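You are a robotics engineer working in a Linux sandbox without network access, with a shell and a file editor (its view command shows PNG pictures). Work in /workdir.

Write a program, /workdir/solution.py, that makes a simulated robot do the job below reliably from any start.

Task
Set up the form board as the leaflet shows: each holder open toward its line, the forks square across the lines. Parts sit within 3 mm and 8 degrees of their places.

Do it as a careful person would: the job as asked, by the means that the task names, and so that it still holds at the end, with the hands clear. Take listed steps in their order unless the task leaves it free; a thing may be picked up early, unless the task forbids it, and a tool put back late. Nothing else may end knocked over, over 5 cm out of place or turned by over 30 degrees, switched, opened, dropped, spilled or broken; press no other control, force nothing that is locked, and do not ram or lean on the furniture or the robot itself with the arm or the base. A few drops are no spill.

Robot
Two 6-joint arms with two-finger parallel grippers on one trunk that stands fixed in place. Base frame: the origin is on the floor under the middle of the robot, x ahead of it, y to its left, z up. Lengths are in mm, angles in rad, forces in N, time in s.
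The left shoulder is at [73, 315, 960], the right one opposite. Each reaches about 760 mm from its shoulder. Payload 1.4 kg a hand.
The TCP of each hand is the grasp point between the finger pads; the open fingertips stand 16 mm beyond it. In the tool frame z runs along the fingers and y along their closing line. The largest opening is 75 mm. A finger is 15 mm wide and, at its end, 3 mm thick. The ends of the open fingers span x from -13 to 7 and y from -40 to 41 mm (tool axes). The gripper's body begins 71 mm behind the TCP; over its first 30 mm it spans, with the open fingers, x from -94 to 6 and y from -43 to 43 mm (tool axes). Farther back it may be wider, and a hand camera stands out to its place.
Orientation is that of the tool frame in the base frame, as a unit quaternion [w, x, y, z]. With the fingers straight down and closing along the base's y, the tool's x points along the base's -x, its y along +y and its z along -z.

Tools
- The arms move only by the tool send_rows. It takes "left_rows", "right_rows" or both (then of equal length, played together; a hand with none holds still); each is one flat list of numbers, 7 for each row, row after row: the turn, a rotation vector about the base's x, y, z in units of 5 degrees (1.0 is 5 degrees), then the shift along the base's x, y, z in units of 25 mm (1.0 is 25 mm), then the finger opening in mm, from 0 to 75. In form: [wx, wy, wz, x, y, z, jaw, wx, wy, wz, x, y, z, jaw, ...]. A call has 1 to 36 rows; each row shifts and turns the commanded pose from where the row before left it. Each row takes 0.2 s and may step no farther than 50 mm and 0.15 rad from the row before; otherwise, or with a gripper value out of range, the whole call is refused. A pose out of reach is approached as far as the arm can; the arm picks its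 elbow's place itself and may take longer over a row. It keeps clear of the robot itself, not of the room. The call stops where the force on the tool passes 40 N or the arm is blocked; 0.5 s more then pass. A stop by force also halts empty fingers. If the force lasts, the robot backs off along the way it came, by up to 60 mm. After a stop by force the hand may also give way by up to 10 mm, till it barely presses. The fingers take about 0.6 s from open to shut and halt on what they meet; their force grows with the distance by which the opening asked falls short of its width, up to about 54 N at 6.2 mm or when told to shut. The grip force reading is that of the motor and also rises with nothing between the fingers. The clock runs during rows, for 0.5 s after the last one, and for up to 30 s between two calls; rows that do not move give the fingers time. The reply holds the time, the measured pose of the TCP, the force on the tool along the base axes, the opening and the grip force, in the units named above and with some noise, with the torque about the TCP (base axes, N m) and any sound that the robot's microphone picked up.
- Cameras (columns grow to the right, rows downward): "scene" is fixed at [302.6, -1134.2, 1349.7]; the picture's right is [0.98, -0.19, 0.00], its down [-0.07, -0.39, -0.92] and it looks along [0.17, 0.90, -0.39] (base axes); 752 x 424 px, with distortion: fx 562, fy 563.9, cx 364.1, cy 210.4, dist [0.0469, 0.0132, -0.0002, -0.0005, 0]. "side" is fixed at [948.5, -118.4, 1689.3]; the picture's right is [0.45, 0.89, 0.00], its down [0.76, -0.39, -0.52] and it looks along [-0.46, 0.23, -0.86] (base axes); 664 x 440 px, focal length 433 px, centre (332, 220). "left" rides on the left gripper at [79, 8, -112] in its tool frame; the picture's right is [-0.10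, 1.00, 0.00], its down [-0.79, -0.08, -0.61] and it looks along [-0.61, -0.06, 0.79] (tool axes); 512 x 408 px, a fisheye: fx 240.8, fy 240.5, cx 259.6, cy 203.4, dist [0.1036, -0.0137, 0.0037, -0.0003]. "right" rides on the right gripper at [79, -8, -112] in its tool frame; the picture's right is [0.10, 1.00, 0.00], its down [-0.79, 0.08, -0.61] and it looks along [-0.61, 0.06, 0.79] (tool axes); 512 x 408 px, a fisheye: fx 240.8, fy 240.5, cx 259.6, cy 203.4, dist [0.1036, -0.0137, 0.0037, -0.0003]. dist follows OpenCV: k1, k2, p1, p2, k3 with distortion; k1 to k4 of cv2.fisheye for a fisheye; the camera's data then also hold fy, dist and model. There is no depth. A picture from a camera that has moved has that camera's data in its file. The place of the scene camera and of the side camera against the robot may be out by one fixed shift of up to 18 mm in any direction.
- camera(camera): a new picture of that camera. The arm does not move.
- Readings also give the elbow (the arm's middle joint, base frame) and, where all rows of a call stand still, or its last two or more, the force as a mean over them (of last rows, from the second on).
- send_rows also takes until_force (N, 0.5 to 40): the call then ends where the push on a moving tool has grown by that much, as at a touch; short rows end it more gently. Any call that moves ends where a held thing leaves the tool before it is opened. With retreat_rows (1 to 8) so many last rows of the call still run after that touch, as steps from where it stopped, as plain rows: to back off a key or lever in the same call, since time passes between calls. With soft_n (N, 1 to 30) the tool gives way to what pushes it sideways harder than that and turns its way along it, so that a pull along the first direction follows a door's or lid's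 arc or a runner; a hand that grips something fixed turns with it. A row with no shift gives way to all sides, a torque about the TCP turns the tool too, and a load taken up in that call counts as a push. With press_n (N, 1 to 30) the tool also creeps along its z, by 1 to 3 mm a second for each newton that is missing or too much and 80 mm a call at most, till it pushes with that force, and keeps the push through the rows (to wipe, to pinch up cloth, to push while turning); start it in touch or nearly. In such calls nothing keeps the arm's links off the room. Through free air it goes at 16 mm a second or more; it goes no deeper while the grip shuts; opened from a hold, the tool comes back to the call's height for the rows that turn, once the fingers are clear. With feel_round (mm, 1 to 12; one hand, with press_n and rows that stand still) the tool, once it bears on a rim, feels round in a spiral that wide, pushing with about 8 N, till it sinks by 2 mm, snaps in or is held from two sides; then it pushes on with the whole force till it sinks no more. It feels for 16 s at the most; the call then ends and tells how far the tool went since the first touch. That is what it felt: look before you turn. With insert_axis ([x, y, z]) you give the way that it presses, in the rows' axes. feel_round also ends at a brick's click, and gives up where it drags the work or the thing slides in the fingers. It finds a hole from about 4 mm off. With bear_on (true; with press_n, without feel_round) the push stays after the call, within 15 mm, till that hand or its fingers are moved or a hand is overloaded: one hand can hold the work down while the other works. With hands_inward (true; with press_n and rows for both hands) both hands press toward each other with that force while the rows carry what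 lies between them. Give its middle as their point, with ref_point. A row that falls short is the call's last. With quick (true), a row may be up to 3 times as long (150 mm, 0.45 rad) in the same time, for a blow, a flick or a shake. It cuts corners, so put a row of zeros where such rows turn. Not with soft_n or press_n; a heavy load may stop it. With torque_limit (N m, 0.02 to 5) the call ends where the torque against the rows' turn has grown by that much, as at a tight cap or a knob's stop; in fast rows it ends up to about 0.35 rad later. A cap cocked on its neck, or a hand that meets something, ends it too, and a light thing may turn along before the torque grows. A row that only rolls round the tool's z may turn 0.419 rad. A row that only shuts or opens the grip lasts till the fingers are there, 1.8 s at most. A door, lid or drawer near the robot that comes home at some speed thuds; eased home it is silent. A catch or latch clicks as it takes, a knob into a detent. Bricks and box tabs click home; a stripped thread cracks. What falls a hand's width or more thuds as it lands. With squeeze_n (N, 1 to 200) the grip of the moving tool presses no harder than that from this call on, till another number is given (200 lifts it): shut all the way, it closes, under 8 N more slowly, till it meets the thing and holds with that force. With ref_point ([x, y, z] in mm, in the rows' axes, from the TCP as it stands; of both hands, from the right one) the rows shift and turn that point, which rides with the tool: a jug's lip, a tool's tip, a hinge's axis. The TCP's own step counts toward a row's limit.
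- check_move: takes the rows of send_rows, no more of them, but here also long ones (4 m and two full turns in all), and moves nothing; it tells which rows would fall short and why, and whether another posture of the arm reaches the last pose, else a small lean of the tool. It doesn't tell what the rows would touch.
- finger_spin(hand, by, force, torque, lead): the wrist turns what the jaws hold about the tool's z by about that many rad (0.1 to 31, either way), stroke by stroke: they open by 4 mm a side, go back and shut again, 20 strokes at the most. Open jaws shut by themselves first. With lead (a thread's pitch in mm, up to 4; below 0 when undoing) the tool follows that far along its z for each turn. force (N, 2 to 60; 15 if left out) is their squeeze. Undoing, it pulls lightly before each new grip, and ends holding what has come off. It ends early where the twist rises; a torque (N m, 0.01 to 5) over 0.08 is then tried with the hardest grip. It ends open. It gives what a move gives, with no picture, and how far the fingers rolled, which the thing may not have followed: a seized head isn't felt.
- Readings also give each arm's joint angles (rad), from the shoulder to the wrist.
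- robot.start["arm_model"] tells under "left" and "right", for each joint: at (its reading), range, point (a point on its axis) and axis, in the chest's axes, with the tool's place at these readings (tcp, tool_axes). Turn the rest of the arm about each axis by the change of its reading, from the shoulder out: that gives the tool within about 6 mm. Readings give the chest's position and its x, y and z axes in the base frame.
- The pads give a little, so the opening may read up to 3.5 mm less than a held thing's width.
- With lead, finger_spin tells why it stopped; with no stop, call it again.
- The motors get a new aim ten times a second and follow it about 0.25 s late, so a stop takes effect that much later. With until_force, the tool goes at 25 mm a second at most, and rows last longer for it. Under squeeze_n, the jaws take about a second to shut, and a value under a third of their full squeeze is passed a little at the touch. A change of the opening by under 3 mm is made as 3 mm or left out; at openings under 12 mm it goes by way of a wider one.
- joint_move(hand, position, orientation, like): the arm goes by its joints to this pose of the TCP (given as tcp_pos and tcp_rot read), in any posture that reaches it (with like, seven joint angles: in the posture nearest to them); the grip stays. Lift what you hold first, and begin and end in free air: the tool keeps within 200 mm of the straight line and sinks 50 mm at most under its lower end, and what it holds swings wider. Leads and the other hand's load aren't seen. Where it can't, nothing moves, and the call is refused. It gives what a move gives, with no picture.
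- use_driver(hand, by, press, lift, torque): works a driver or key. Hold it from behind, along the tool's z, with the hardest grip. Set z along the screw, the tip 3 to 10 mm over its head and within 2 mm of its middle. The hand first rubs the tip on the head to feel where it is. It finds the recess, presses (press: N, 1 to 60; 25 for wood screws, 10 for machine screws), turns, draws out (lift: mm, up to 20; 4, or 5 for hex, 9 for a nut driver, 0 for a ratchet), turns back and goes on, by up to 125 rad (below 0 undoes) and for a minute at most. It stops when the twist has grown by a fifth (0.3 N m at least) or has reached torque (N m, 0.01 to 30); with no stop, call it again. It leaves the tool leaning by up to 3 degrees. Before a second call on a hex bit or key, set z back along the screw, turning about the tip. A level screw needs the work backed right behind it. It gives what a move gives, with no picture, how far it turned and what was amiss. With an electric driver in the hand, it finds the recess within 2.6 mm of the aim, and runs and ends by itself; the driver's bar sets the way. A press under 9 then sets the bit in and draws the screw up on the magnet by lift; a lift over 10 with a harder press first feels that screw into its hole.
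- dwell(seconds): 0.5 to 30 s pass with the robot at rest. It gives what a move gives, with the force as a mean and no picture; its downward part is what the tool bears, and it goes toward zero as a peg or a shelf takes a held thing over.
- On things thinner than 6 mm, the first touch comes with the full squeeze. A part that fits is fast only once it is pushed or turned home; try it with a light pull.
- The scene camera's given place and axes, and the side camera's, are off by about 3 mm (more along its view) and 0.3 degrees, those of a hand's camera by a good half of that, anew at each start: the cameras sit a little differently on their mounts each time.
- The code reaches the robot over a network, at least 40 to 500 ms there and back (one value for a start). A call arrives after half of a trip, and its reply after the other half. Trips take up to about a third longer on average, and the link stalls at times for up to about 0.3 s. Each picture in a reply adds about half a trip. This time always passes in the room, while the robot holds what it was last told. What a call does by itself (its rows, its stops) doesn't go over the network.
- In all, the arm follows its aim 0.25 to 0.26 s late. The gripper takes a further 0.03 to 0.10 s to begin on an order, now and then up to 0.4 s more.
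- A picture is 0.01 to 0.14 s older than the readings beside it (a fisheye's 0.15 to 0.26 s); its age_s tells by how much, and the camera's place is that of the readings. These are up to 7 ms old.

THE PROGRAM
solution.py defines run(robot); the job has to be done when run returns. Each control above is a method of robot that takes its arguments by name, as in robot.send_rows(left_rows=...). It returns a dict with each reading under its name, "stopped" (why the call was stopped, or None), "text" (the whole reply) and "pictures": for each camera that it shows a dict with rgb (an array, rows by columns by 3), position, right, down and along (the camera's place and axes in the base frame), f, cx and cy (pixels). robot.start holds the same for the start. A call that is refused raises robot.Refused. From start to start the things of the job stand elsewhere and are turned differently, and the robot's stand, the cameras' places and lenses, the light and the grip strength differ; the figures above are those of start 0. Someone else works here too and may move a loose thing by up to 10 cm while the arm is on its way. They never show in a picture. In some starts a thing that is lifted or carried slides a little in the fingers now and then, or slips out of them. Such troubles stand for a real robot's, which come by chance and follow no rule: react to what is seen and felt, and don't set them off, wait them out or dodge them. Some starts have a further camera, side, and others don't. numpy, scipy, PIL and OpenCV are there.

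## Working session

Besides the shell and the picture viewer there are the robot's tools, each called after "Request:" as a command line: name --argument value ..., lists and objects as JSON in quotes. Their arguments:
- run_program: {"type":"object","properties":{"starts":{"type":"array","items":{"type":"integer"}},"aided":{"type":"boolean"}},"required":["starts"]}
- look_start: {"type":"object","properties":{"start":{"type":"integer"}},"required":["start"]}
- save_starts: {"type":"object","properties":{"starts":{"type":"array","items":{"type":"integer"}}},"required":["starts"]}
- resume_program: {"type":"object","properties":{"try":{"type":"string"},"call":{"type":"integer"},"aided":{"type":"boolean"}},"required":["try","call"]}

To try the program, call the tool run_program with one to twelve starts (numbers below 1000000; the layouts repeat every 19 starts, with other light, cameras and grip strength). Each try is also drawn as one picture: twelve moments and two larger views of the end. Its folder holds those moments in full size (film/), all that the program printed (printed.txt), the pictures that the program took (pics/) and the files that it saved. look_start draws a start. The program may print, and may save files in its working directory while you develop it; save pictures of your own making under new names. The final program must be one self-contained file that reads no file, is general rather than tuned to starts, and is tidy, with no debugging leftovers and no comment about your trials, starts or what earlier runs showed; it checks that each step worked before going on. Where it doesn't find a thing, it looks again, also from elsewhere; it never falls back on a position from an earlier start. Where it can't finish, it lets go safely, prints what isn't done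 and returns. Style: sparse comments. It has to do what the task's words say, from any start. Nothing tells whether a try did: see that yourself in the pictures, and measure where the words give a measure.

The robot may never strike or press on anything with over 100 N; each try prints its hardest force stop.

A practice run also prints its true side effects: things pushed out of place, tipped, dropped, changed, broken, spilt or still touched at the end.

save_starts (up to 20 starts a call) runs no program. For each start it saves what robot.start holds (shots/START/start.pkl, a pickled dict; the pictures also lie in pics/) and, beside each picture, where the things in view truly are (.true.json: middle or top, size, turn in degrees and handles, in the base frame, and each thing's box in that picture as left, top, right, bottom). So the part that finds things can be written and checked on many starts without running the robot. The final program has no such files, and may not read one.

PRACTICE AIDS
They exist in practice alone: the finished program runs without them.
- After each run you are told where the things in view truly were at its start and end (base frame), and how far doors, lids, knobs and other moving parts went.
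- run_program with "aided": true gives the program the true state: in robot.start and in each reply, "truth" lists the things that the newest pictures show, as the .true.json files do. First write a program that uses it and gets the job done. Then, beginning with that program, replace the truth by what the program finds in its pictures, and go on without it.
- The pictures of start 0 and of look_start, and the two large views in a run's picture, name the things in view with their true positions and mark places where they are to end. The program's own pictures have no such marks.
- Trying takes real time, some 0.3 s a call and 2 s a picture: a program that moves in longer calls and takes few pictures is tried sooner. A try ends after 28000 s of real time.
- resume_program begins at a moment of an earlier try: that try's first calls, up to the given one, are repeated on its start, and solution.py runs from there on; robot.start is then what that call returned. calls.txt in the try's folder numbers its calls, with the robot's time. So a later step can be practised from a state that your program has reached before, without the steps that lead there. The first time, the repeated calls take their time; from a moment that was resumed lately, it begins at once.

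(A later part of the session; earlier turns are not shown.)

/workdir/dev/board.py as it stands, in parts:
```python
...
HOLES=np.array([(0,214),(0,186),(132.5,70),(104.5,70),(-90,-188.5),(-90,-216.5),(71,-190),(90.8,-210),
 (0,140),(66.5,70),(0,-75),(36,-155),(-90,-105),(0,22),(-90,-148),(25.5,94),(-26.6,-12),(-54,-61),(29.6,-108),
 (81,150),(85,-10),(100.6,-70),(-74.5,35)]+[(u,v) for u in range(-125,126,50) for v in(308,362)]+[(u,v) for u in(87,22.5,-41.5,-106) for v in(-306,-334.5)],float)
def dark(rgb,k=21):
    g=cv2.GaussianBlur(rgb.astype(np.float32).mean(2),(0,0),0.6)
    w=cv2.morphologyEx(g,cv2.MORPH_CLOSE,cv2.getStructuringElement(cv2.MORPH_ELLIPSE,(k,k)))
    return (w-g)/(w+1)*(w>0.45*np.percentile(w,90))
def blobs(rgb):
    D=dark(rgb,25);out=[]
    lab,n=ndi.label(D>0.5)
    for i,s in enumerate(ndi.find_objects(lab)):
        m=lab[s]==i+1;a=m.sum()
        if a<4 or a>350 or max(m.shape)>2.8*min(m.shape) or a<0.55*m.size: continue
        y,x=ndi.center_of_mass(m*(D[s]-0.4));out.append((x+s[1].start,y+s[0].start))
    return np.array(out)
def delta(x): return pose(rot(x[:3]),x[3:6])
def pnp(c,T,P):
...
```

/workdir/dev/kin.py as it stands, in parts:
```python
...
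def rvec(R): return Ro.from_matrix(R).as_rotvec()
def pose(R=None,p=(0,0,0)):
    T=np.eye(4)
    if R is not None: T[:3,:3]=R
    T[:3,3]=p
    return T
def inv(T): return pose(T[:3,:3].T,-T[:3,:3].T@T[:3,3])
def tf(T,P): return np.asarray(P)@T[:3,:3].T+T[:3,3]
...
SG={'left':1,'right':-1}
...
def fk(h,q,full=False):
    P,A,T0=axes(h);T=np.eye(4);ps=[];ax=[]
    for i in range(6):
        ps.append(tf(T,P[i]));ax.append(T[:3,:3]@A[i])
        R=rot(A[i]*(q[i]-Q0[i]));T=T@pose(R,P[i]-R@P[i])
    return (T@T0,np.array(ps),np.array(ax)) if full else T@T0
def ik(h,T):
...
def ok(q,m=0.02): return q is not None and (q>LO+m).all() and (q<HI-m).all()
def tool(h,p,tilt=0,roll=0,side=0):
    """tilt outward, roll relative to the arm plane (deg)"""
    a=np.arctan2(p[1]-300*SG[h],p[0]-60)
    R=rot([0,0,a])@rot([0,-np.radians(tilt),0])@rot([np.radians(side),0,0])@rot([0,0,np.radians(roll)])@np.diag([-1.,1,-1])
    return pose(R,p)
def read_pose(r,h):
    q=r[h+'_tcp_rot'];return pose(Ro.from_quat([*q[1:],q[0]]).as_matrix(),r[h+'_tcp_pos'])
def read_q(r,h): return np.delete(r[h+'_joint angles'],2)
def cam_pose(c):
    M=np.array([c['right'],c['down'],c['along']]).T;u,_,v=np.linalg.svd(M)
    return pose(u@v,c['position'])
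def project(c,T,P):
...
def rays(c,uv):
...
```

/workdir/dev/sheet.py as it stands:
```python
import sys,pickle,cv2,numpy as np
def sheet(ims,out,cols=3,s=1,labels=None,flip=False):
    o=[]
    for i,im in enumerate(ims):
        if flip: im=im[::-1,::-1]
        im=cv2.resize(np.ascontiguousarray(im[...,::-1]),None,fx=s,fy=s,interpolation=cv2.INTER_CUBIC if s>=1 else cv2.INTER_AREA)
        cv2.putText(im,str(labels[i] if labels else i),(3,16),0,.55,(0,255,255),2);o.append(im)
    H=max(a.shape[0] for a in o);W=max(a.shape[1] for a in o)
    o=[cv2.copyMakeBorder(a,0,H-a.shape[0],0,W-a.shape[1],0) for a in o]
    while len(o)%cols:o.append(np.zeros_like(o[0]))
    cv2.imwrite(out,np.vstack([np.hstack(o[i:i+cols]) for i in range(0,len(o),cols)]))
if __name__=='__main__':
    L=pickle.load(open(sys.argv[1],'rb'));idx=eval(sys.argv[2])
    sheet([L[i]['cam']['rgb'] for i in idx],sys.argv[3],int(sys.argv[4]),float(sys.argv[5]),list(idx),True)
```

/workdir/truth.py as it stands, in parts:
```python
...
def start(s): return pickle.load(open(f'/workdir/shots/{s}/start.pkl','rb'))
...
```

```bash
cd /workdir/dev; head -8 ../runs/005_start0/printed.txt; python3 - <<'E'
from sheet import *
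from kin import *
np.set_printoptions(precision=2,suppress=True,linewidth=170)
L=pickle.load(open('../runs/005_start0/log.pkl','rb'))
S=[e for e in L if e['tag']=='small'];h='right'
T=read_pose(S[0]['r'],h);ds=[(ax,d) for ax in range(3) for d in (1,1,1,1,2,4,-1,-1,-1,-1,-2,-4)]
for e,(ax,d) in zip(S,[(0,0)]+ds):
    T[ax,3]+=d;q=ik(h,read_pose(e['r'],h));Tq,P,A=fk(h,q,True)
    F=np.array(e['r']['right_mean force']);M=np.array(e['r']['right_moment'])
    tau=np.cross(A,Tq[:3,3]-P)@F/1000+A@M
    print(ax,d,(ik(h,T)-q)*1000,tau)
J=[e for e in L if e['tag']=='jaw'];O=[e for e in L if e['tag']=='other']
g=lambda im:(255*(im/255)**0.55).astype(np.uint8)
sheet([g(e['cam']['rgb'])[140:408,70:450] for e in J],'../v/a.png',2,2.1,flip=True)
sheet([g(e['cam']['rgb'][::-1,::-1]) for e in O],'../v/b.png',2,1.5)
E
```

```text
75.0 [450.4 -17.9 832.9]
50.0 [450.6 -17.8 832.7]
25.0 [450.  -18.5 832.2]
0.0 [448.1 -19.9 825.5]
0 1 [-0.1 -0.1 -0.2] [0.1 0.  0.1] [0. 0. 0.] [-2.14, -0.91, -1.46]
0 1 [1.9 0.7 2.1] [2.  0.7 2.3] [ 0.21 -0.31  0.04] [-1.12, -0.52, -1.02]
0 1 [0.9 0.  0.7] [1.  0.  0.8] [ 0.05 -0.1  -0.11] [-3.61, -2.14, -1.15]
0 1 [1.7 0.5 2.3] [1.8 0.5 2.5] [ 0.21 -0.29  0.  ] [-4.66, -2.68, -0.92]
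0 0 [0. 0. 0. 0. 0. 0.] [ 0.17 -0.09 -0.7  -0.74 -0.07  0.01]
0 1 [-0.99  4.2  -7.47  3.27 -0.25 -0.96] [ 0.26  1.    1.03  0.58 -0.09 -0.02]
0 1 [-1.    8.02 -5.9   4.39  0.03 -0.39] [ 0.15  0.66  0.62  0.32 -0.05 -0.04]
0 1 [-1.1  11.33 -9.08  6.23 -0.81 -2.31] [ 0.14  1.06  1.43  1.   -0.07 -0.01]
0 1 [-0.97 16.43 -9.16  7.49 -0.55 -2.2 ] [ 0.23  1.11  1.71  1.31 -0.11 -0.02]
0 2 [ -1.27  28.65 -17.3   11.64  -1.2   -4.33] [ 0.2   0.95  1.83  1.54 -0.04  0.  ]
0 4 [ -1.    31.97 -17.13  12.66  -0.76  -7.99] [ 0.09  1.18  2.11  1.77 -0.01  0.05]
0 -1 [ 0.18 26.38 -6.54  7.67 -0.47 -6.85] [ 0.18  1.04  1.98  1.7  -0.09  0.02]
0 -1 [ 1.6  21.29  3.07  3.23 -0.37 -7.37] [ 0.09  0.    0.22  0.26 -0.03  0.03]
0 -1 [ 2.57 16.84 11.5  -0.74 -0.13 -6.43] [ 0.15 -0.53 -0.66 -0.46 -0.04 -0.01]
0 -1 [ 3.67 11.77  3.88 -0.83 -0.39 -5.89] [ 0.15 -0.72 -1.13 -0.88 -0.07 -0.  ]
0 -2 [ 4.81  2.06  6.24 -4.37 -1.2  -5.26] [ 0.08 -0.64 -1.37 -1.19 -0.03 -0.02]
0 -4 [  6.84 -12.99  17.7  -12.96   1.49   2.2 ] [ 0.08 -0.77 -1.81 -1.6  -0.02 -0.02]
1 1 [ 6.74 -6.17  5.58 -5.68  0.68  0.27] [-0.01 -0.77 -1.83 -1.6   0.02 -0.09]
1 1 [ 7.06 -3.53  0.63 -3.37  0.77  0.58] [-0.31 -0.19 -0.88 -0.88  0.1  -0.05]
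1 1 [ 7.54 -0.47 -4.7  -1.09  0.89  1.05] [-0.09 -0.06 -0.74 -0.78  0.01 -0.06]
1 1 [ 7.56  2.36 -5.48  0.72 -0.48 -0.68] [-0.1   1.04  1.07  0.59  0.03 -0.07]
1 2 [ 7.25 10.2  -7.82  6.62  2.56  1.17] [-0.23  1.1   1.46  1.03  0.06 -0.09]
1 4 [  6.36  24.12 -14.58  10.45   2.92  -1.07] [-0.22  0.86  1.51  1.23  0.06 -0.05]
1 -1 [ 5.3  20.53 -7.42  6.86  2.66 -2.1 ] [-0.05  0.69  1.12  0.88 -0.03 -0.03]
1 -1 [ 4.98 14.18  4.71 -1.    2.86 -4.98] [-0.06 -0.04  0.11  0.15  0.02 -0.05]
1 -1 [ 4.5  11.1  10.52 -3.74  2.77 -5.44] [-0.03 -0.58 -0.87 -0.65 -0.02  0.01]
1 -1 [ 3.64  8.61 14.81 -5.55  2.56 -6.28] [ 0.04 -0.49 -0.89 -0.75 -0.04  0.  ]
1 -2 [ 2.26  4.09  9.44 -6.55  1.32 -8.12] [ 0.06 -0.76 -1.46 -1.24 -0.03  0.03]
1 -4 [ -0.63 -10.25  20.73 -14.86  -2.72 -14.97] [ 0.28 -0.79 -1.73 -1.51 -0.12  0.04]
2 1 [ -0.46 -10.68  17.92 -11.62  -2.68 -14.81] [ 0.19 -0.71 -1.66 -1.48 -0.08  0.03]
2 1 [ -0.58  -6.84   7.5   -5.05  -2.7  -14.92] [ 0.19 -0.95 -1.99 -1.71 -0.08  0.04]
2 1 [ -0.14  -7.39   4.93  -1.92  -2.6  -14.5 ] [ 0.14 -0.03 -0.72 -0.81 -0.07  0.05]
2 1 [  0.24  -8.62   4.03   0.22  -2.5  -14.12] [ 0.2   0.33 -0.3  -0.56 -0.14  0.13]
2 2 [  0.27  -4.07  -6.39  10.46  -1.76 -14.17] [ 0.03  0.16 -0.57 -0.76 -0.05  0.01]
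2 4 [  0.48  -3.65 -13.54  10.92  -1.86 -13.97] [-0.15  0.43 -0.42 -0.76  0.02  0.04]
2 -1 [  0.59  -3.29  -9.42   6.44  -1.83 -13.86] [ 0.14  0.39 -0.28 -0.59 -0.05  0.07]
2 -1 [  0.82  -3.45  -4.73   1.91  -1.78 -13.65] [ 0.09  0.37 -0.13 -0.36 -0.03  0.02]
2 -1 [  0.93  -3.05  -0.67  -2.55  -1.75 -13.54] [ 0.16  0.5  -0.03 -0.35 -0.06  0.05]
2 -1 [  1.22  -0.99  -1.44  -1.93  -2.26 -13.17] [ 0.12  0.28 -0.22 -0.41 -0.08  0.02]
2 -2 [  1.2    0.9    4.74  -5.63  -1.53 -13.27] [ 0.21 -0.69 -1.65 -1.46 -0.11  0.04]
2 -4 [  0.79   5.15   0.25  -3.51  -2.21 -13.6 ] [ 0.24 -0.68 -1.63 -1.44 -0.09  0.02]
```

View /workdir/v/a.png

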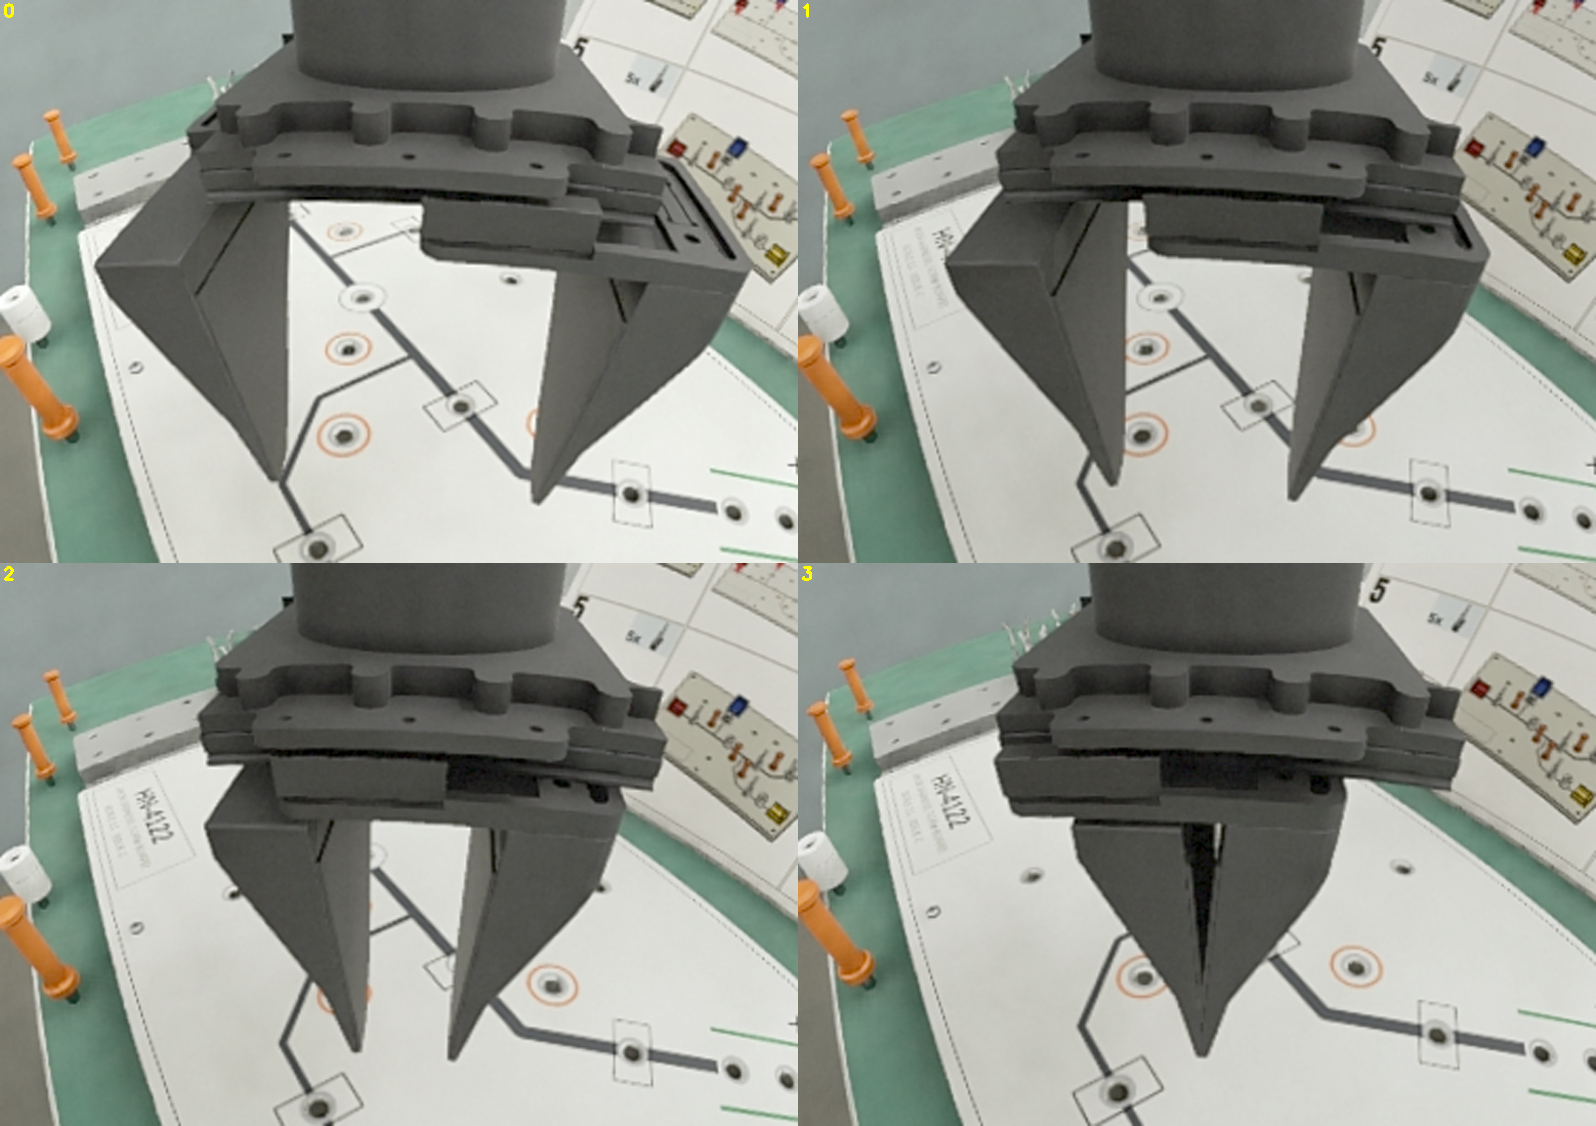

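View /workdir/v/b.png

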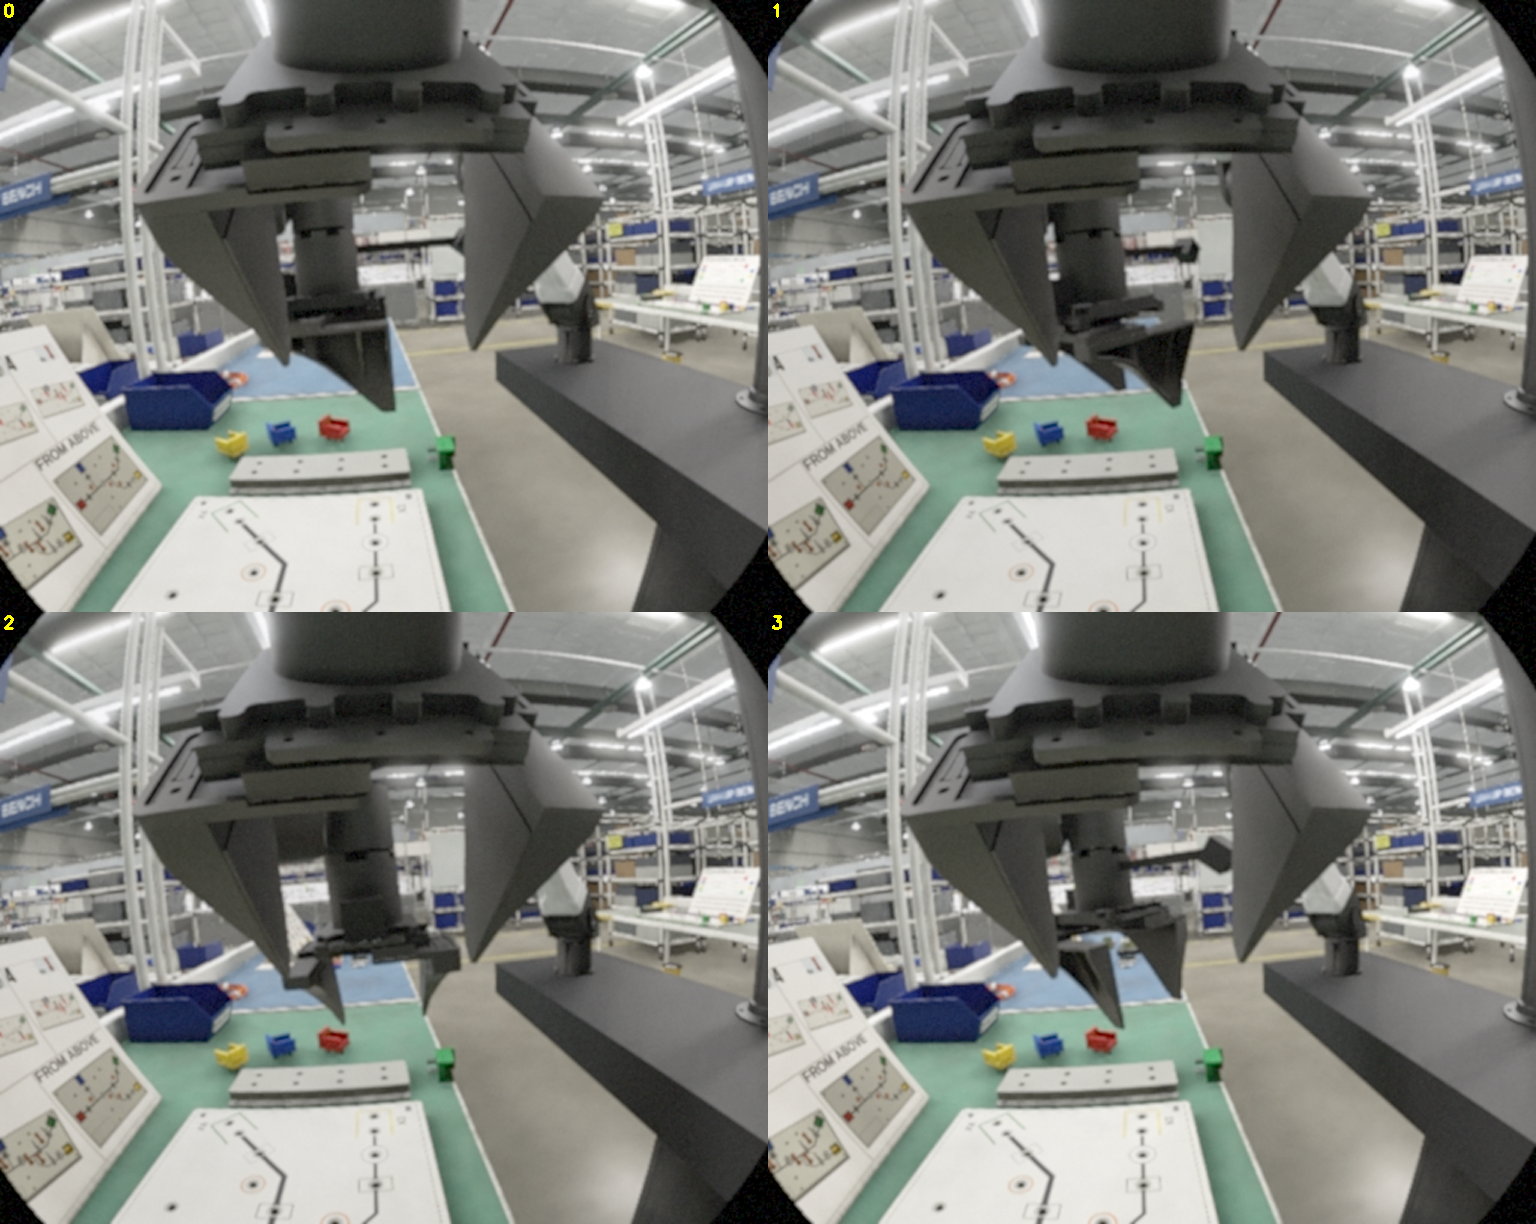

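```bash
cd /workdir/dev; python3 - <<'E'
import re
s=open('board.py').read()
i=s.index('HOLES=');j=s.index('def dark')
s=s[:i]+'''HOLES=np.array([(0,214),(0,186),(132,70),(104,70),(-90,-188),(-90,-216),(70.1,-190.1),(89.9,-209.9),
 (0,140),(66,70),(0,-75),(35,-155),(-90,-105),(0,22),(-90,-148),(25,94),(-27,-12),(-55,-61),(29,-108),
 (80,150),(85,-10),(100,-70),(-75,35)]+[(u,v) for u in range(-125,126,50) for v in(308,362)]+[(u,v) for u in(86,22,-42,-106) for v in(-306,-334)],float)
HOLES3=np.c_[HOLES,[-2.5]*23+[0]*20]
def refine(c,T,P,thrs=(6,4,2.5,1.5)):
    from scipy.spatial import cKDTree
    b=blobs(c['rgb']);tr=cKDTree(b);T2=T
    for thr in thrs:
        d,j=tr.query(project(c,T2,P));m=d<thr
        if m.sum()<4: break
        f=lambda x:np.r_[(project(c,T2@delta(x),P[m])-b[j[m]]).ravel(),((T2@delta(x))[:3,3]-T[:3,3])/30]
        T2=T2@delta(least_squares(f,np.zeros(6),x_scale=[.01]*3+[1]*3,loss='soft_l1',f_scale=.4).x)
    return T2,m.sum(),np.sqrt(np.mean(d[m]**2))
'''+s[j:]
open('board.py','w').write(s)
E
python3 - <<'E'
from board import *
import pickle
np.set_printoptions(precision=2,suppress=True,linewidth=170)
L=pickle.load(open('../runs/005_start0/log.pkl','rb'))
S=[e for e in L if e['tag']=='small'];h='right';P=HOLES3+[510,100,760]
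c=S[0]['cam'];E=inv(cam_pose(c))@pnp(c,cam_pose(c),P)[1]
for e in S[::2]:
    c=e['cam'];T=cam_pose(c);T2,n,r=refine(c,T@E,P);Tt=read_pose(e['r'],h);Tt2=T2@inv(T)@Tt
    print(n,'%.2f'%r,Tt[:3,3],Tt2[:3,3]-Tt[:3,3],np.degrees(rvec(Tt2[:3,:3]@Tt[:3,:3].T)))
E
cd ..; cat > solution.py <<'E'
import sys,pickle; sys.path.insert(0,'/workdir/dev')
from kin import *
np.set_printoptions(precision=1,suppress=True,linewidth=150)
def run(robot):
    h='right';st={'cmd':read_pose(robot.start,h),'r':robot.start};log=[]
    def send(qs,tag=''):
        rows=[]
        for q in qs:
            T=fk(h,q);c=st['cmd']
            rows+=[*(rvec(T[:3,:3]@c[:3,:3].T)/np.radians(5)),*((T[:3,3]-c[:3,3])/25),75.];st['cmd']=T
        st['r']=r=robot.send_rows(right_rows=[float(x) for x in rows])
        qr=ik(h,read_pose(r,h));log.append((tag,qs[-1].copy(),qr,read_q(r,h),r['clock'],r['right_contact_force'],r['right_moment']))
        return qr
    def ramp(q0,q1,n,tag=''): return send([q0+(q1-q0)*k/n for k in range(1,n+1)],tag)
    q=ik(h,st['cmd']);q1=ik(h,tool(h,[430,-150,880],15));ramp(q,q1,12);q=q1
    for j in range(6):
        e=np.eye(6)[j]*1e-3;out=[]
        for d,n in [(60,3),(0,3),(5,1),(5,1),(5,1),(10,1),(10,4),(-10,1),(-10,1),(-10,1),(-10,1),(-10,1),(-10,1),(-10,1),(-35,1),(-50,8),(60,1),(50,8)]:
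            qr=ramp(q,q+d*e,n,'j%d'%j);q=q+d*e;out.append((q-qr)[j]*1000)
        ramp(q,q1,3);q=q1
        print(j,np.array(out),(q-qr)*1000)
    pickle.dump(log,open('log.pkl','wb'))
E
```

```text
16 0.50 [479.2 -19.6 827.8] [-3.59 -3.81 -4.8 ] [-0.54  2.66 -1.96]
14 0.39 [481.3 -18.9 830.2] [-3.23 -3.83 -4.39] [-0.54  2.73 -1.89]
15 0.53 [484.1 -18.4 833.5] [-3.32 -3.49 -4.22] [-0.64  2.84 -1.93]
17 0.54 [490.9 -17.6 839.2] [-3.12 -3.25 -4.25] [-0.57  2.71 -1.99]
17 0.42 [491.1 -17.7 839.2] [-3.03 -3.37 -4.22] [-0.58  2.83 -1.96]
16 0.46 [488.1 -19.7 834.6] [-3.21 -3.68 -4.62] [-0.6   2.85 -1.97]
17 0.44 [481.1 -22.3 826. ] [-2.5  -5.29 -4.83] [-0.6   2.8  -2.12]
18 0.49 [480.2 -21.1 826.2] [-1.81 -6.   -4.68] [-0.66  2.82 -2.24]
18 0.55 [480.5 -19.4 827.5] [-1.8  -6.14 -4.73] [-0.59  2.8  -2.21]
16 0.50 [482.1 -10.9 835.9] [-1.34 -5.65 -4.36] [-0.62  2.83 -2.21]
16 0.49 [482.6 -11.5 836. ] [-1.82 -5.08 -4.33] [-0.62  2.86 -2.13]
15 0.41 [483.  -12.4 835.9] [-2.3  -4.69 -4.52] [-0.63  2.89 -2.04]
17 0.54 [479.6 -18.7 828.1] [-3.41 -3.81 -4.72] [-0.55  2.76 -1.99]
16 0.53 [478.9 -19.2 828.4] [-3.33 -3.74 -4.94] [-0.58  2.78 -2.  ]
18 0.47 [479.2 -19.5 828.7] [-3.27 -3.62 -4.94] [-0.59  2.78 -2.03]
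17 0.44 [477.9 -20.4 832.6] [-3.14 -3.7  -5.04] [-0.67  2.87 -2.06]
16 0.41 [478.2 -20.4 832.9] [-3.   -3.58 -4.89] [-0.71  2.93 -2.07]
17 0.47 [478.6 -20.5 832.9] [-3.24 -3.76 -4.79] [-0.64  2.81 -2.04]
17 0.43 [479.2 -19.8 830.3] [-3.26 -4.05 -4.7 ] [-0.64  2.8  -2.04]
```

Request:
run_program --starts '[0,1,2]'

```text
start 0: the program ran to its end; ended at 132 s after 115 calls; force stops 0; side effects: none; picture: runs/006_start0/film.png
truly, at the start (base frame, mm): clip nest middle [317.0, 233.0, 762.0], turned 98.0 degrees; clip nest middle [558.0, 355.0, 762.0], turned 20.0 degrees; guide post middle [362.0, 567.0, 776.0], turned 36.0 degrees; guide post middle [328.0, 132.0, 776.0], turned -19.0 degrees; guide post middle [677.0, 539.0, 776.0], turned 107.0 degrees; guide post middle [332.0, 428.0, 776.0], turned 52.0 degrees; routing fork middle [535.0, 462.0, 783.0], turned -90.0 degrees; routing fork middle [535.0, 408.0, 783.0], turned -90.0 degrees; routing fork middle [585.0, 462.0, 783.0], turned -90.0 degrees; routing fork middle [585.0, 408.0, 783.0], turned -90.0 degrees; routing fork middle [635.0, 462.0, 783.0], turned -90.0 degrees; connector holder middle [488.0, -338.0, 762.0], turned -26.0 degrees; connector holder middle [583.0, -333.0, 762.0], turned 29.0 degrees; connector holder middle [662.0, -292.0, 762.0], turned 150.0 degrees; connector holder middle [316.0, -229.0, 758.0], turned -95.0 degrees
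truly, at the end (base frame, mm): clip nest middle [317.0, 233.0, 762.0], turned 98.0 degrees; clip nest middle [558.0, 355.0, 762.0], turned 20.0 degrees; guide post middle [362.0, 567.0, 776.0], turned 36.0 degrees; guide post middle [328.0, 132.0, 776.0], turned -19.0 degrees; guide post middle [677.0, 539.0, 776.0], turned 107.0 degrees; guide post middle [332.0, 428.0, 776.0], turned 52.0 degrees; routing fork middle [535.0, 462.0, 783.0], turned -90.0 degrees; routing fork middle [535.0, 408.0, 783.0], turned -90.0 degrees; routing fork middle [585.0, 462.0, 783.0], turned -90.0 degrees; routing fork middle [585.0, 408.0, 783.0], turned -90.0 degrees; routing fork middle [635.0, 462.0, 783.0], turned -90.0 degrees; connector holder middle [488.0, -338.0, 762.0], turned -26.0 degrees; connector holder middle [583.0, -333.0, 762.0], turned 29.0 degrees; connector holder middle [662.0, -292.0, 762.0], turned 150.0 degrees; connector holder middle [316.0, -229.0, 758.0], turned -95.0 degrees; form board leaflet middle [820.0, 31.0, 873.0], turned -84.0 degrees
0 [ 1.6  1.6  4.2  2.7  2.2  3.2  2.9 -2.2 -4.1 -2.8 -4.4 -5.3 -6.1 -4.8 -2.5 -4.5  9.1  3.8] [-46.2   5.4   0.5   1.5   0.6  -0.2]
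1 [ 13.6   9.6  14.4  10.5  15.    8.9  14.1   4.7  -6.  -14.1 -14.7 -23.6 -16.3 -16.7 -14.1 -16.9  21.6  12.2] [ -4.1 -37.8  -8.3   2.5  -2.4  -2.1]
2 [ 10.9   9.8   4.1   3.5   4.4  -0.6   6.3  -5.   -3.2 -11.4 -12.8 -10.  -16.2 -14.9 -14.4  -4.7   3.7  -0. ] [ -0.6  -5.1 -50.    4.    1.8   0.5]
3 [  7.1   4.4   6.5  11.9  16.3   8.3   4.2  -5.7 -12.1  -5.2 -10.3  -8.  -11.5  -5.7 -11.1  -7.9  -0.2  10.2] [ -0.3  -3.6  -1.9 -39.8   0.7   1. ]
4 [ 11.8  10.    5.8  13.7  12.5   9.9  10.    1.6  -4.1  -5.6  -5.3  -0.8  -3.3  -9.7  -9.8 -11.   12.1   8.2] [ -2.6  -4.8   0.3  -1.8 -41.8   3.3]
5 [  5.3   4.8   7.3  11.7   4.7  12.7  10.    1.4  -6.4  -6.8  -2.3  -4.3 -12.  -10.9  -7.2  -9.2   5.4  11.3] [ -0.3  -3.6   2.   -2.2  -2.2 -38.7]

start 1: the program ran to its end; ended at 125 s after 115 calls; force stops 0; side effects: none; picture: runs/006_start1/film.png
truly, at the start (base frame, mm): clip nest middle [386.0, 362.0, 762.0], turned -42.0 degrees; clip nest middle [467.0, 330.0, 762.0], turned -110.0 degrees; guide post middle [233.0, 186.0, 776.0], turned 87.0 degrees; guide post middle [707.0, 108.0, 776.0], turned -157.0 degrees; guide post middle [617.0, 113.0, 776.0], turned -49.0 degrees; guide post middle [614.0, 166.0, 776.0], turned 83.0 degrees; routing fork middle [435.0, 262.0, 783.0], turned -90.0 degrees; routing fork middle [435.0, 208.0, 783.0], turned -90.0 degrees; routing fork middle [485.0, 262.0, 783.0], turned -90.0 degrees; routing fork middle [485.0, 208.0, 783.0], turned -90.0 degrees; routing fork middle [535.0, 262.0, 783.0], turned -90.0 degrees; connector holder middle [257.0, -538.0, 762.0], turned -3.0 degrees; connector holder middle [244.0, -375.0, 762.0], turned 107.0 degrees; connector holder middle [583.0, -301.0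, 763.0], turned 126.0 degrees; connector holder middle [340.0, -489.0, 758.0], turned 107.0 degrees
truly, at the end (base frame, mm): clip nest middle [386.0, 362.0, 762.0], turned -42.0 degrees; clip nest middle [467.0, 330.0, 762.0], turned -110.0 degrees; guide post middle [233.0, 186.0, 776.0], turned 87.0 degrees; guide post middle [707.0, 108.0, 776.0], turned -157.0 degrees; guide post middle [617.0, 113.0, 776.0], turned -49.0 degrees; guide post middle [614.0, 166.0, 776.0], turned 83.0 degrees; routing fork middle [435.0, 262.0, 783.0], turned -90.0 degrees; routing fork middle [435.0, 208.0, 783.0], turned -90.0 degrees; routing fork middle [485.0, 262.0, 783.0], turned -90.0 degrees; routing fork middle [485.0, 208.0, 783.0], turned -90.0 degrees; routing fork middle [535.0, 262.0, 783.0], turned -90.0 degrees; connector holder middle [257.0, -538.0, 762.0], turned -3.0 degrees; connector holder middle [244.0, -375.0, 762.0], turned 107.0 degrees; connector holder middle [583.0, -301.0, 763.0], turned 126.0 degrees; connector holder middle [340.0, -489.0, 758.0], turned 107.0 degrees; form board leaflet middle [740.0, -140.0, 873.0], turned -94.0 degrees
0 [ 1.9  2.9  1.8  2.3  1.9  6.4  6.8 -0.7 -5.7 -2.7 -7.  -3.  -5.5 -4.8 -0.3 -7.7  8.4  5.5] [-44.5   6.1  -5.6   3.5   3.5  -0.9]
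1 [ 16.2  14.6  10.6  11.3  15.5  16.9  13.9   4.2  -6.1 -16.3 -22.8 -16.  -16.3 -15.5 -20.3 -19.5  23.2  15.1] [ -2.3 -34.9  -0.   -1.7   2.7  -0.8]
2 [  4.7   4.2   9.5   7.7   6.8  13.7   9.9   0.5  -7.1  -9.4  -5.5  -6.9  -3.8 -10.5   0.   -8.1  14.3   6.9] [  0.9  -9.4 -43.1  -2.2   4.8   1.8]
3 [  2.3   2.3   6.9  -3.    1.7   4.5   4.1  -6.3  -8.  -15.5 -12.4 -18.8 -17.3  -8.3 -12.4 -18.8   6.5  11.5] [ -1.7  -6.9   0.4 -38.5   2.4  -0.6]
4 [10.1 10.4 15.4 10.3 15.  12.7 12.4  1.9 -1.5 -3.5 -7.2 -3.5 -2.4  1.6 -0.4 -7.5 11.1 15.5] [ -1.   -5.3  -0.2   2.5 -34.5  -0.3]
5 [10.4 11.3  6.6 11.6  4.8 14.1 11.7  5.4 -3.8 -8.6 -5.2 -6.2 -6.4 -6.2 -8.2 -9.8  6.8  5. ] [ -0.2  -5.7   1.9  -3.7  -0.2 -45. ]

start 2: the program ran to its end; ended at 118 s after 115 calls; force stops 0; side effects: none; picture: runs/006_start2/film.png
truly, at the start (base frame, mm): clip nest middle [353.0, 472.0, 762.0], turned 175.0 degrees; clip nest middle [556.0, 443.0, 762.0], turned 14.0 degrees; guide post middle [506.0, 273.0, 760.0], turned -172.0 degrees; guide post middle [476.0, 443.0, 777.0], turned -26.0 degrees; guide post middle [600.0, 273.0, 760.0], turned -90.0 degrees; guide post middle [280.0, 149.0, 776.0], turned 86.0 degrees; routing fork middle [485.0, 362.0, 783.0], turned -90.0 degrees; routing fork middle [485.0, 308.0, 783.0], turned -90.0 degrees; routing fork middle [535.0, 362.0, 783.0], turned -90.0 degrees; routing fork middle [535.0, 308.0, 783.0], turned -96.0 degrees; routing fork middle [585.0, 362.0, 783.0], turned -90.0 degrees; connector holder middle [446.0, -455.0, 762.0], turned 104.0 degrees; connector holder middle [279.0, -246.0, 758.0], turned 58.0 degrees; connector holder middle [630.0, -314.0, 758.0], turned -96.0 degrees; connector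 holder middle [287.0, -360.0, 762.0], turned 123.0 degrees
truly, at the end (base frame, mm): clip nest middle [353.0, 472.0, 762.0], turned 175.0 degrees; clip nest middle [556.0, 443.0, 762.0], turned 14.0 degrees; guide post middle [506.0, 273.0, 760.0], turned -172.0 degrees; guide post middle [476.0, 443.0, 777.0], turned -26.0 degrees; guide post middle [600.0, 273.0, 760.0], turned -90.0 degrees; guide post middle [280.0, 149.0, 776.0], turned 86.0 degrees; routing fork middle [485.0, 362.0, 783.0], turned -90.0 degrees; routing fork middle [485.0, 308.0, 783.0], turned -90.0 degrees; routing fork middle [535.0, 362.0, 783.0], turned -90.0 degrees; routing fork middle [535.0, 308.0, 783.0], turned -96.0 degrees; routing fork middle [585.0, 362.0, 783.0], turned -90.0 degrees; connector holder middle [446.0, -455.0, 762.0], turned 104.0 degrees; connector holder middle [279.0, -246.0, 758.0], turned 58.0 degrees; connector holder middle [630.0, -314.0, 758.0], turned -96.0 degrees; connector holder middle [287.0, -360.0, 762.0], turned 123.0 degrees; form board leaflet middle [798.0, 92.0, 873.0], turned -86.0 degrees
0 [ 4.5  3.1  5.5  2.2  3.9  5.3  4.8 -1.3 -6.3 -2.9 -5.4 -2.6 -4.2 -4.4 -4.1 -4.9  5.3  6.7] [-43.3 -11.    0.5   1.7   2.5   0.1]
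1 [ 11.1  10.8  15.1  12.3  12.7  15.8  13.2   3.2  -6.2 -13.8 -15.8 -15.  -13.3 -15.2 -12.9 -13.4  17.7  12.9] [ -2.3 -37.1  -1.7   1.9   0.5  -2.6]
2 [  0.5  -0.4   4.5   2.    6.9  11.6   5.4  -6.3 -10.5 -10.9 -14.  -11.6  -3.6 -15.2 -13.3 -10.7   1.6   5.4] [ -3.4  -9.  -44.6   2.1  -0.9  -3.9]
3 [  8.8   9.3  10.    9.6  10.4   7.9   7.5  -2.1  -0.5   1.9  -7.5  -7.8  -8.  -10.6  -7.  -10.5   8.5   3.4] [ -3.3  -5.3  -3.2 -46.6   2.2  -0.2]
4 [14.9 12.6  9.8 14.8  9.2 15.4 12.8  2.8 -3.6 -7.4 -7.6 -5.5 -2.8 -9.1 -9.1 -7.3 11.  10.4] [ -0.1  -5.8   0.   -2.2 -39.6  -0.9]
5 [ 9.9  9.7  4.   9.   6.6  6.1  5.9 -3.1 -9.  -8.6 -6.9 -6.6 -6.6 -7.2 -8.5 -5.4  7.7  7.3] [ -0.1  -5.8   0.5  -1.9   0.1 -42.7]
```

```bash
cd /workdir/dev; python3 - <<'E'
from board import *
import pickle
np.set_printoptions(precision=1,suppress=True,linewidth=170)
L=pickle.load(open('../runs/005_start0/log.pkl','rb'))
J=[e for e in L if e['tag']=='jaw'];c=J[0]['cam'];C=inv(read_pose(J[0]['r'],'right'))@cam_pose(c);print(C[:3,3])
off=[(0,0),(798,0),(0,563),(798,563)];jaw=[75,50,25,0]
def tri(pts,sg):
    A=np.zeros((3,3));b=np.zeros(3)
    for (X,Y),o,j in zip(pts,off,jaw):
        uv=(449-((X-o[0]+.5)/2.1-.5),407-((Y-o[1]+.5)/2.1-.5));v=C[:3,:3]@rays(c,uv);M=np.eye(3)-np.outer(v,v);A+=M;b+=M@(C[:3,3]-[0,sg*j/2,0])
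    return np.linalg.solve(A,b)
for n,p,s in [('tip',[(276,482),(1113,486),(357,1051),(1200,1056)],1),('outer',[(97,263),(947,265),(207,826),(1075,825)],1),('inner',[(182,265),(1043,263),(310,823),(1185,825)],1),('kink2',[(243,445),(1085,445),(335,1005),(1180,1005)],1),('fartop',[(290,203),(1128,203)],1),('faredge',[(287,455),(1122,458),(363,1022)],1),
 ('tip',[(538,503),(1294,499),(452,1059),(1204,1056)],-1),('outer',[(750,265),(1488,255),(625,810),(1346,797)],-1),('kink',[(700,355),(1450,345),(597,895),(1328,878)],-1),('inner',[(645,283),(1372,277),(507,828),(1225,825)],-1),('rack',[(425,250),(1152,250),(283,808),(1012,808)],-1)]:
    print(n,tri(p,s))
from sheet import *
O=[e for e in L if e['tag']=='other'];g=lambda im:(255*(im/255)**0.5).astype(np.uint8)
ims=[]
for e in O:
    T=read_pose(e['r'],'right');uv=project(e['side'],cam_pose(e['side']),tf(T,[-20,0,-90])).astype(int)
    ims.append(g(e['side']['rgb'][max(uv[1]-75,0):uv[1]+75,uv[0]-75:uv[0]+75]))
for s in (9,11,28,30):
    sys.path.insert(0,'..');from truth import start
    d=start(s);p=d['pictures']['scene'];h='right' if p['position'][1]<0 else 'left'
    T=read_pose(d,h);uv=project(p,cam_pose(p),tf(T,[-10,0,-60])).astype(int);im=np.pad(p['rgb'],((200,200),(200,200),(0,0)))[uv[1]+75:uv[1]+325,uv[0]+75:uv[0]+325]
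    ims.append(cv2.resize(g(im),(150,150),interpolation=cv2.INTER_AREA) if 0 else g(im))
ims=[cv2.resize(i,(390,390),interpolation=cv2.INTER_CUBIC) for i in ims]
sheet(ims,'../v/a.png',4,1)
E
```

```text
[  79.5   -8.3 -112.2]
tip [ 5.6 -1.9 14. ]
outer [  6.7  20.5 -62.6]
inner [  7.2   0.9 -63.2]
kink2 [ 5.4  3.  -6.8]
fartop [-59.9   0.9 -39.6]
faredge [-9.4 -0.8 21.3]
tip [ 7.1 -3.7 11.1]
outer [  4.3 -26.1 -69.4]
kink [  2.8 -26.8 -48.1]
inner [  6.8  -6.4 -64.1]
rack [  5.5  31.6 -65.4]
```

View /workdir/v/a.png

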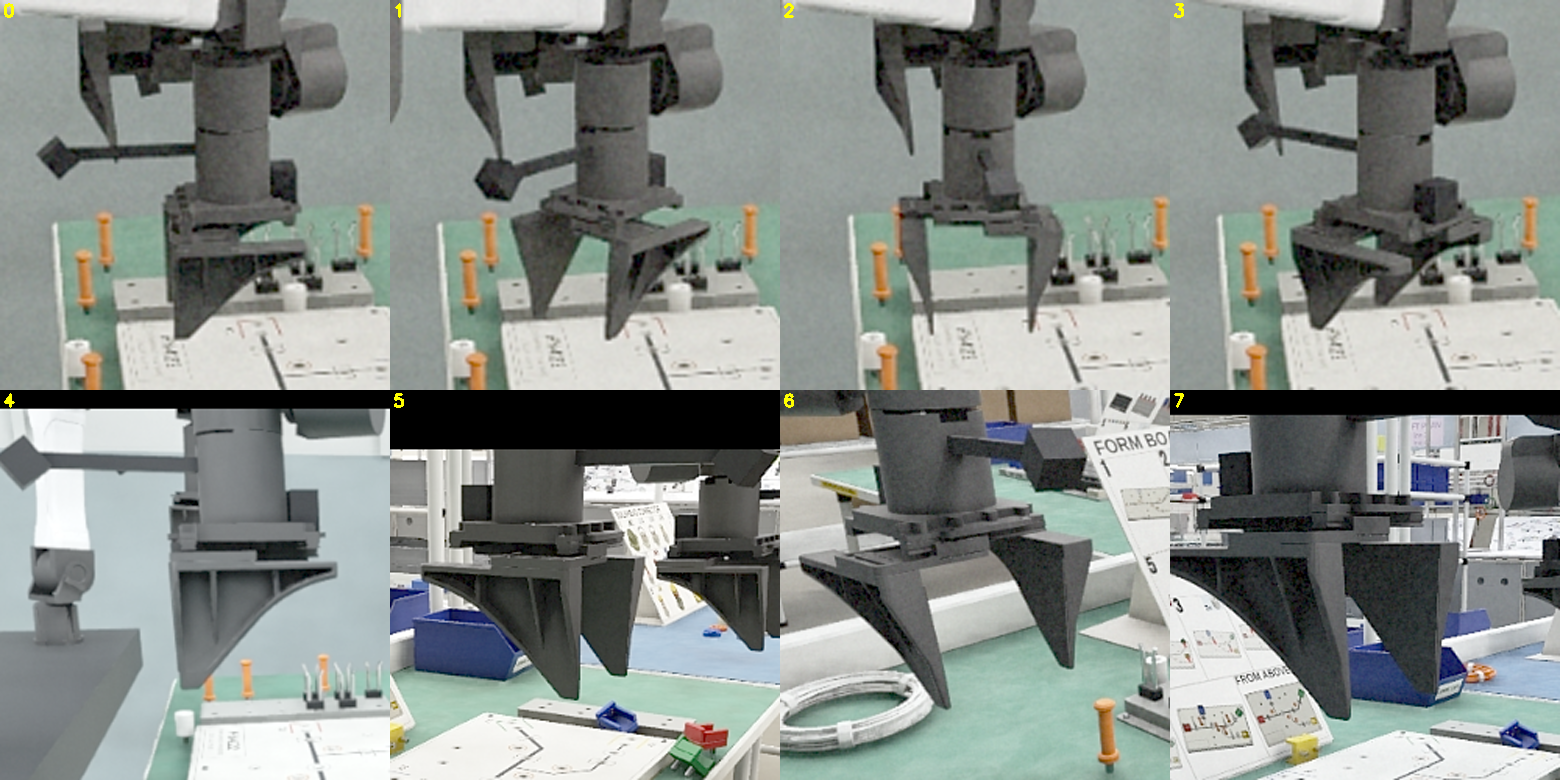

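```bash
cd /workdir
cat > solution.py <<'E'
import sys,pickle; sys.path.insert(0,'/workdir/dev')
from kin import *
import time
def run(robot):
    t0=time.time()
    f=min(tuple(t['centre']) for t in robot.start['truth'] if t['name']=='routing fork');B=np.array([f[0]-25,f[1]-308,760.])
    cmd={h:read_pose(robot.start,h) for h in SG};log=[];jaw={h:75. for h in SG}
    rng=np.random.default_rng(int(B[0]+B[1]))
    def send(h,qs):
        rows=[]
        for q in qs:
            T=fk(h,q);c=cmd[h]
            rows+=[*(rvec(T[:3,:3]@c[:3,:3].T)/np.radians(5)),*((T[:3,3]-c[:3,3])/25),jaw[h]];cmd[h]=T
        for i in range(0,len(rows),252): r=robot.send_rows(**{h+'_rows':[float(x) for x in rows[i:i+252]]})
        if r['stopped']: print(r['stopped'])
        return r
    def path(h,q1):
        q0=ik(h,cmd[h]);a,b=fk(h,q0),fk(h,q1)
        n=int(max(np.abs(q1-q0).sum()/0.14,np.linalg.norm(a[:3,3]-b[:3,3])/35))+2
        return [q0+(q1-q0)*k/n for k in range(1,n+1)]
    G=np.array([[0,40,16],[0,-40,16],[-94,60,-60],[-94,-60,-60],[100,20,-112],[100,-20,-112],[79,0,-98],[7,62,-48],[7,-62,-48]])
    def safe(h,q):
        P=tf(fk(h,q),G);return P[:,2].min()>838 and P[:,0].max()<B[0]+170 and P[:,0].min()>170
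    for h in SG: send(h,path(h,ik(h,tool(h,[270,560*SG[h],1000],15))))
    for h in SG:
        n=0
        for _ in range(20000):
            p=B+[rng.uniform(-140,130),rng.uniform(-260,260),rng.uniform(95,170)]
            T=tool(h,p,rng.uniform(-15,45),rng.uniform(-105,105),rng.uniform(-30,30));q=ik(h,T)
            if not ok(q,.08): continue
            cam=tf(T,[79,0,-112]);d=T[:3,:3]@[-.3,0,.95];X=cam+d*(760-cam[2])/d[2]-B
            if d[2]>-.6 or abs(X[0])>110 or abs(X[1])>210: continue
            qs=path(h,q)
            if not all(safe(h,x) for x in qs[2:]): continue
            q0=ik(h,cmd[h]);jaw[h]=float(rng.choice([75,45,20]))
            r=send(h,qs+[q,q]);c=robot.camera(camera=h)['pictures'][h]
            log.append(dict(h=h,cam=c,r={k:v for k,v in r.items() if k not in('pictures','truth')},q0=q0,qc=q,B=B));n+=1
            if n==30: break
        send(h,path(h,ik(h,tool(h,tf(cmd[h],[0,0,0])*[.8,1,0]+[0,0,980],35))))
        send(h,path(h,ik(h,tool(h,[270,560*SG[h],1000],15))))
    pickle.dump(log,open('log.pkl','wb'));print(time.ctime(t0),time.ctime())
E
```

```text
(no output)
```

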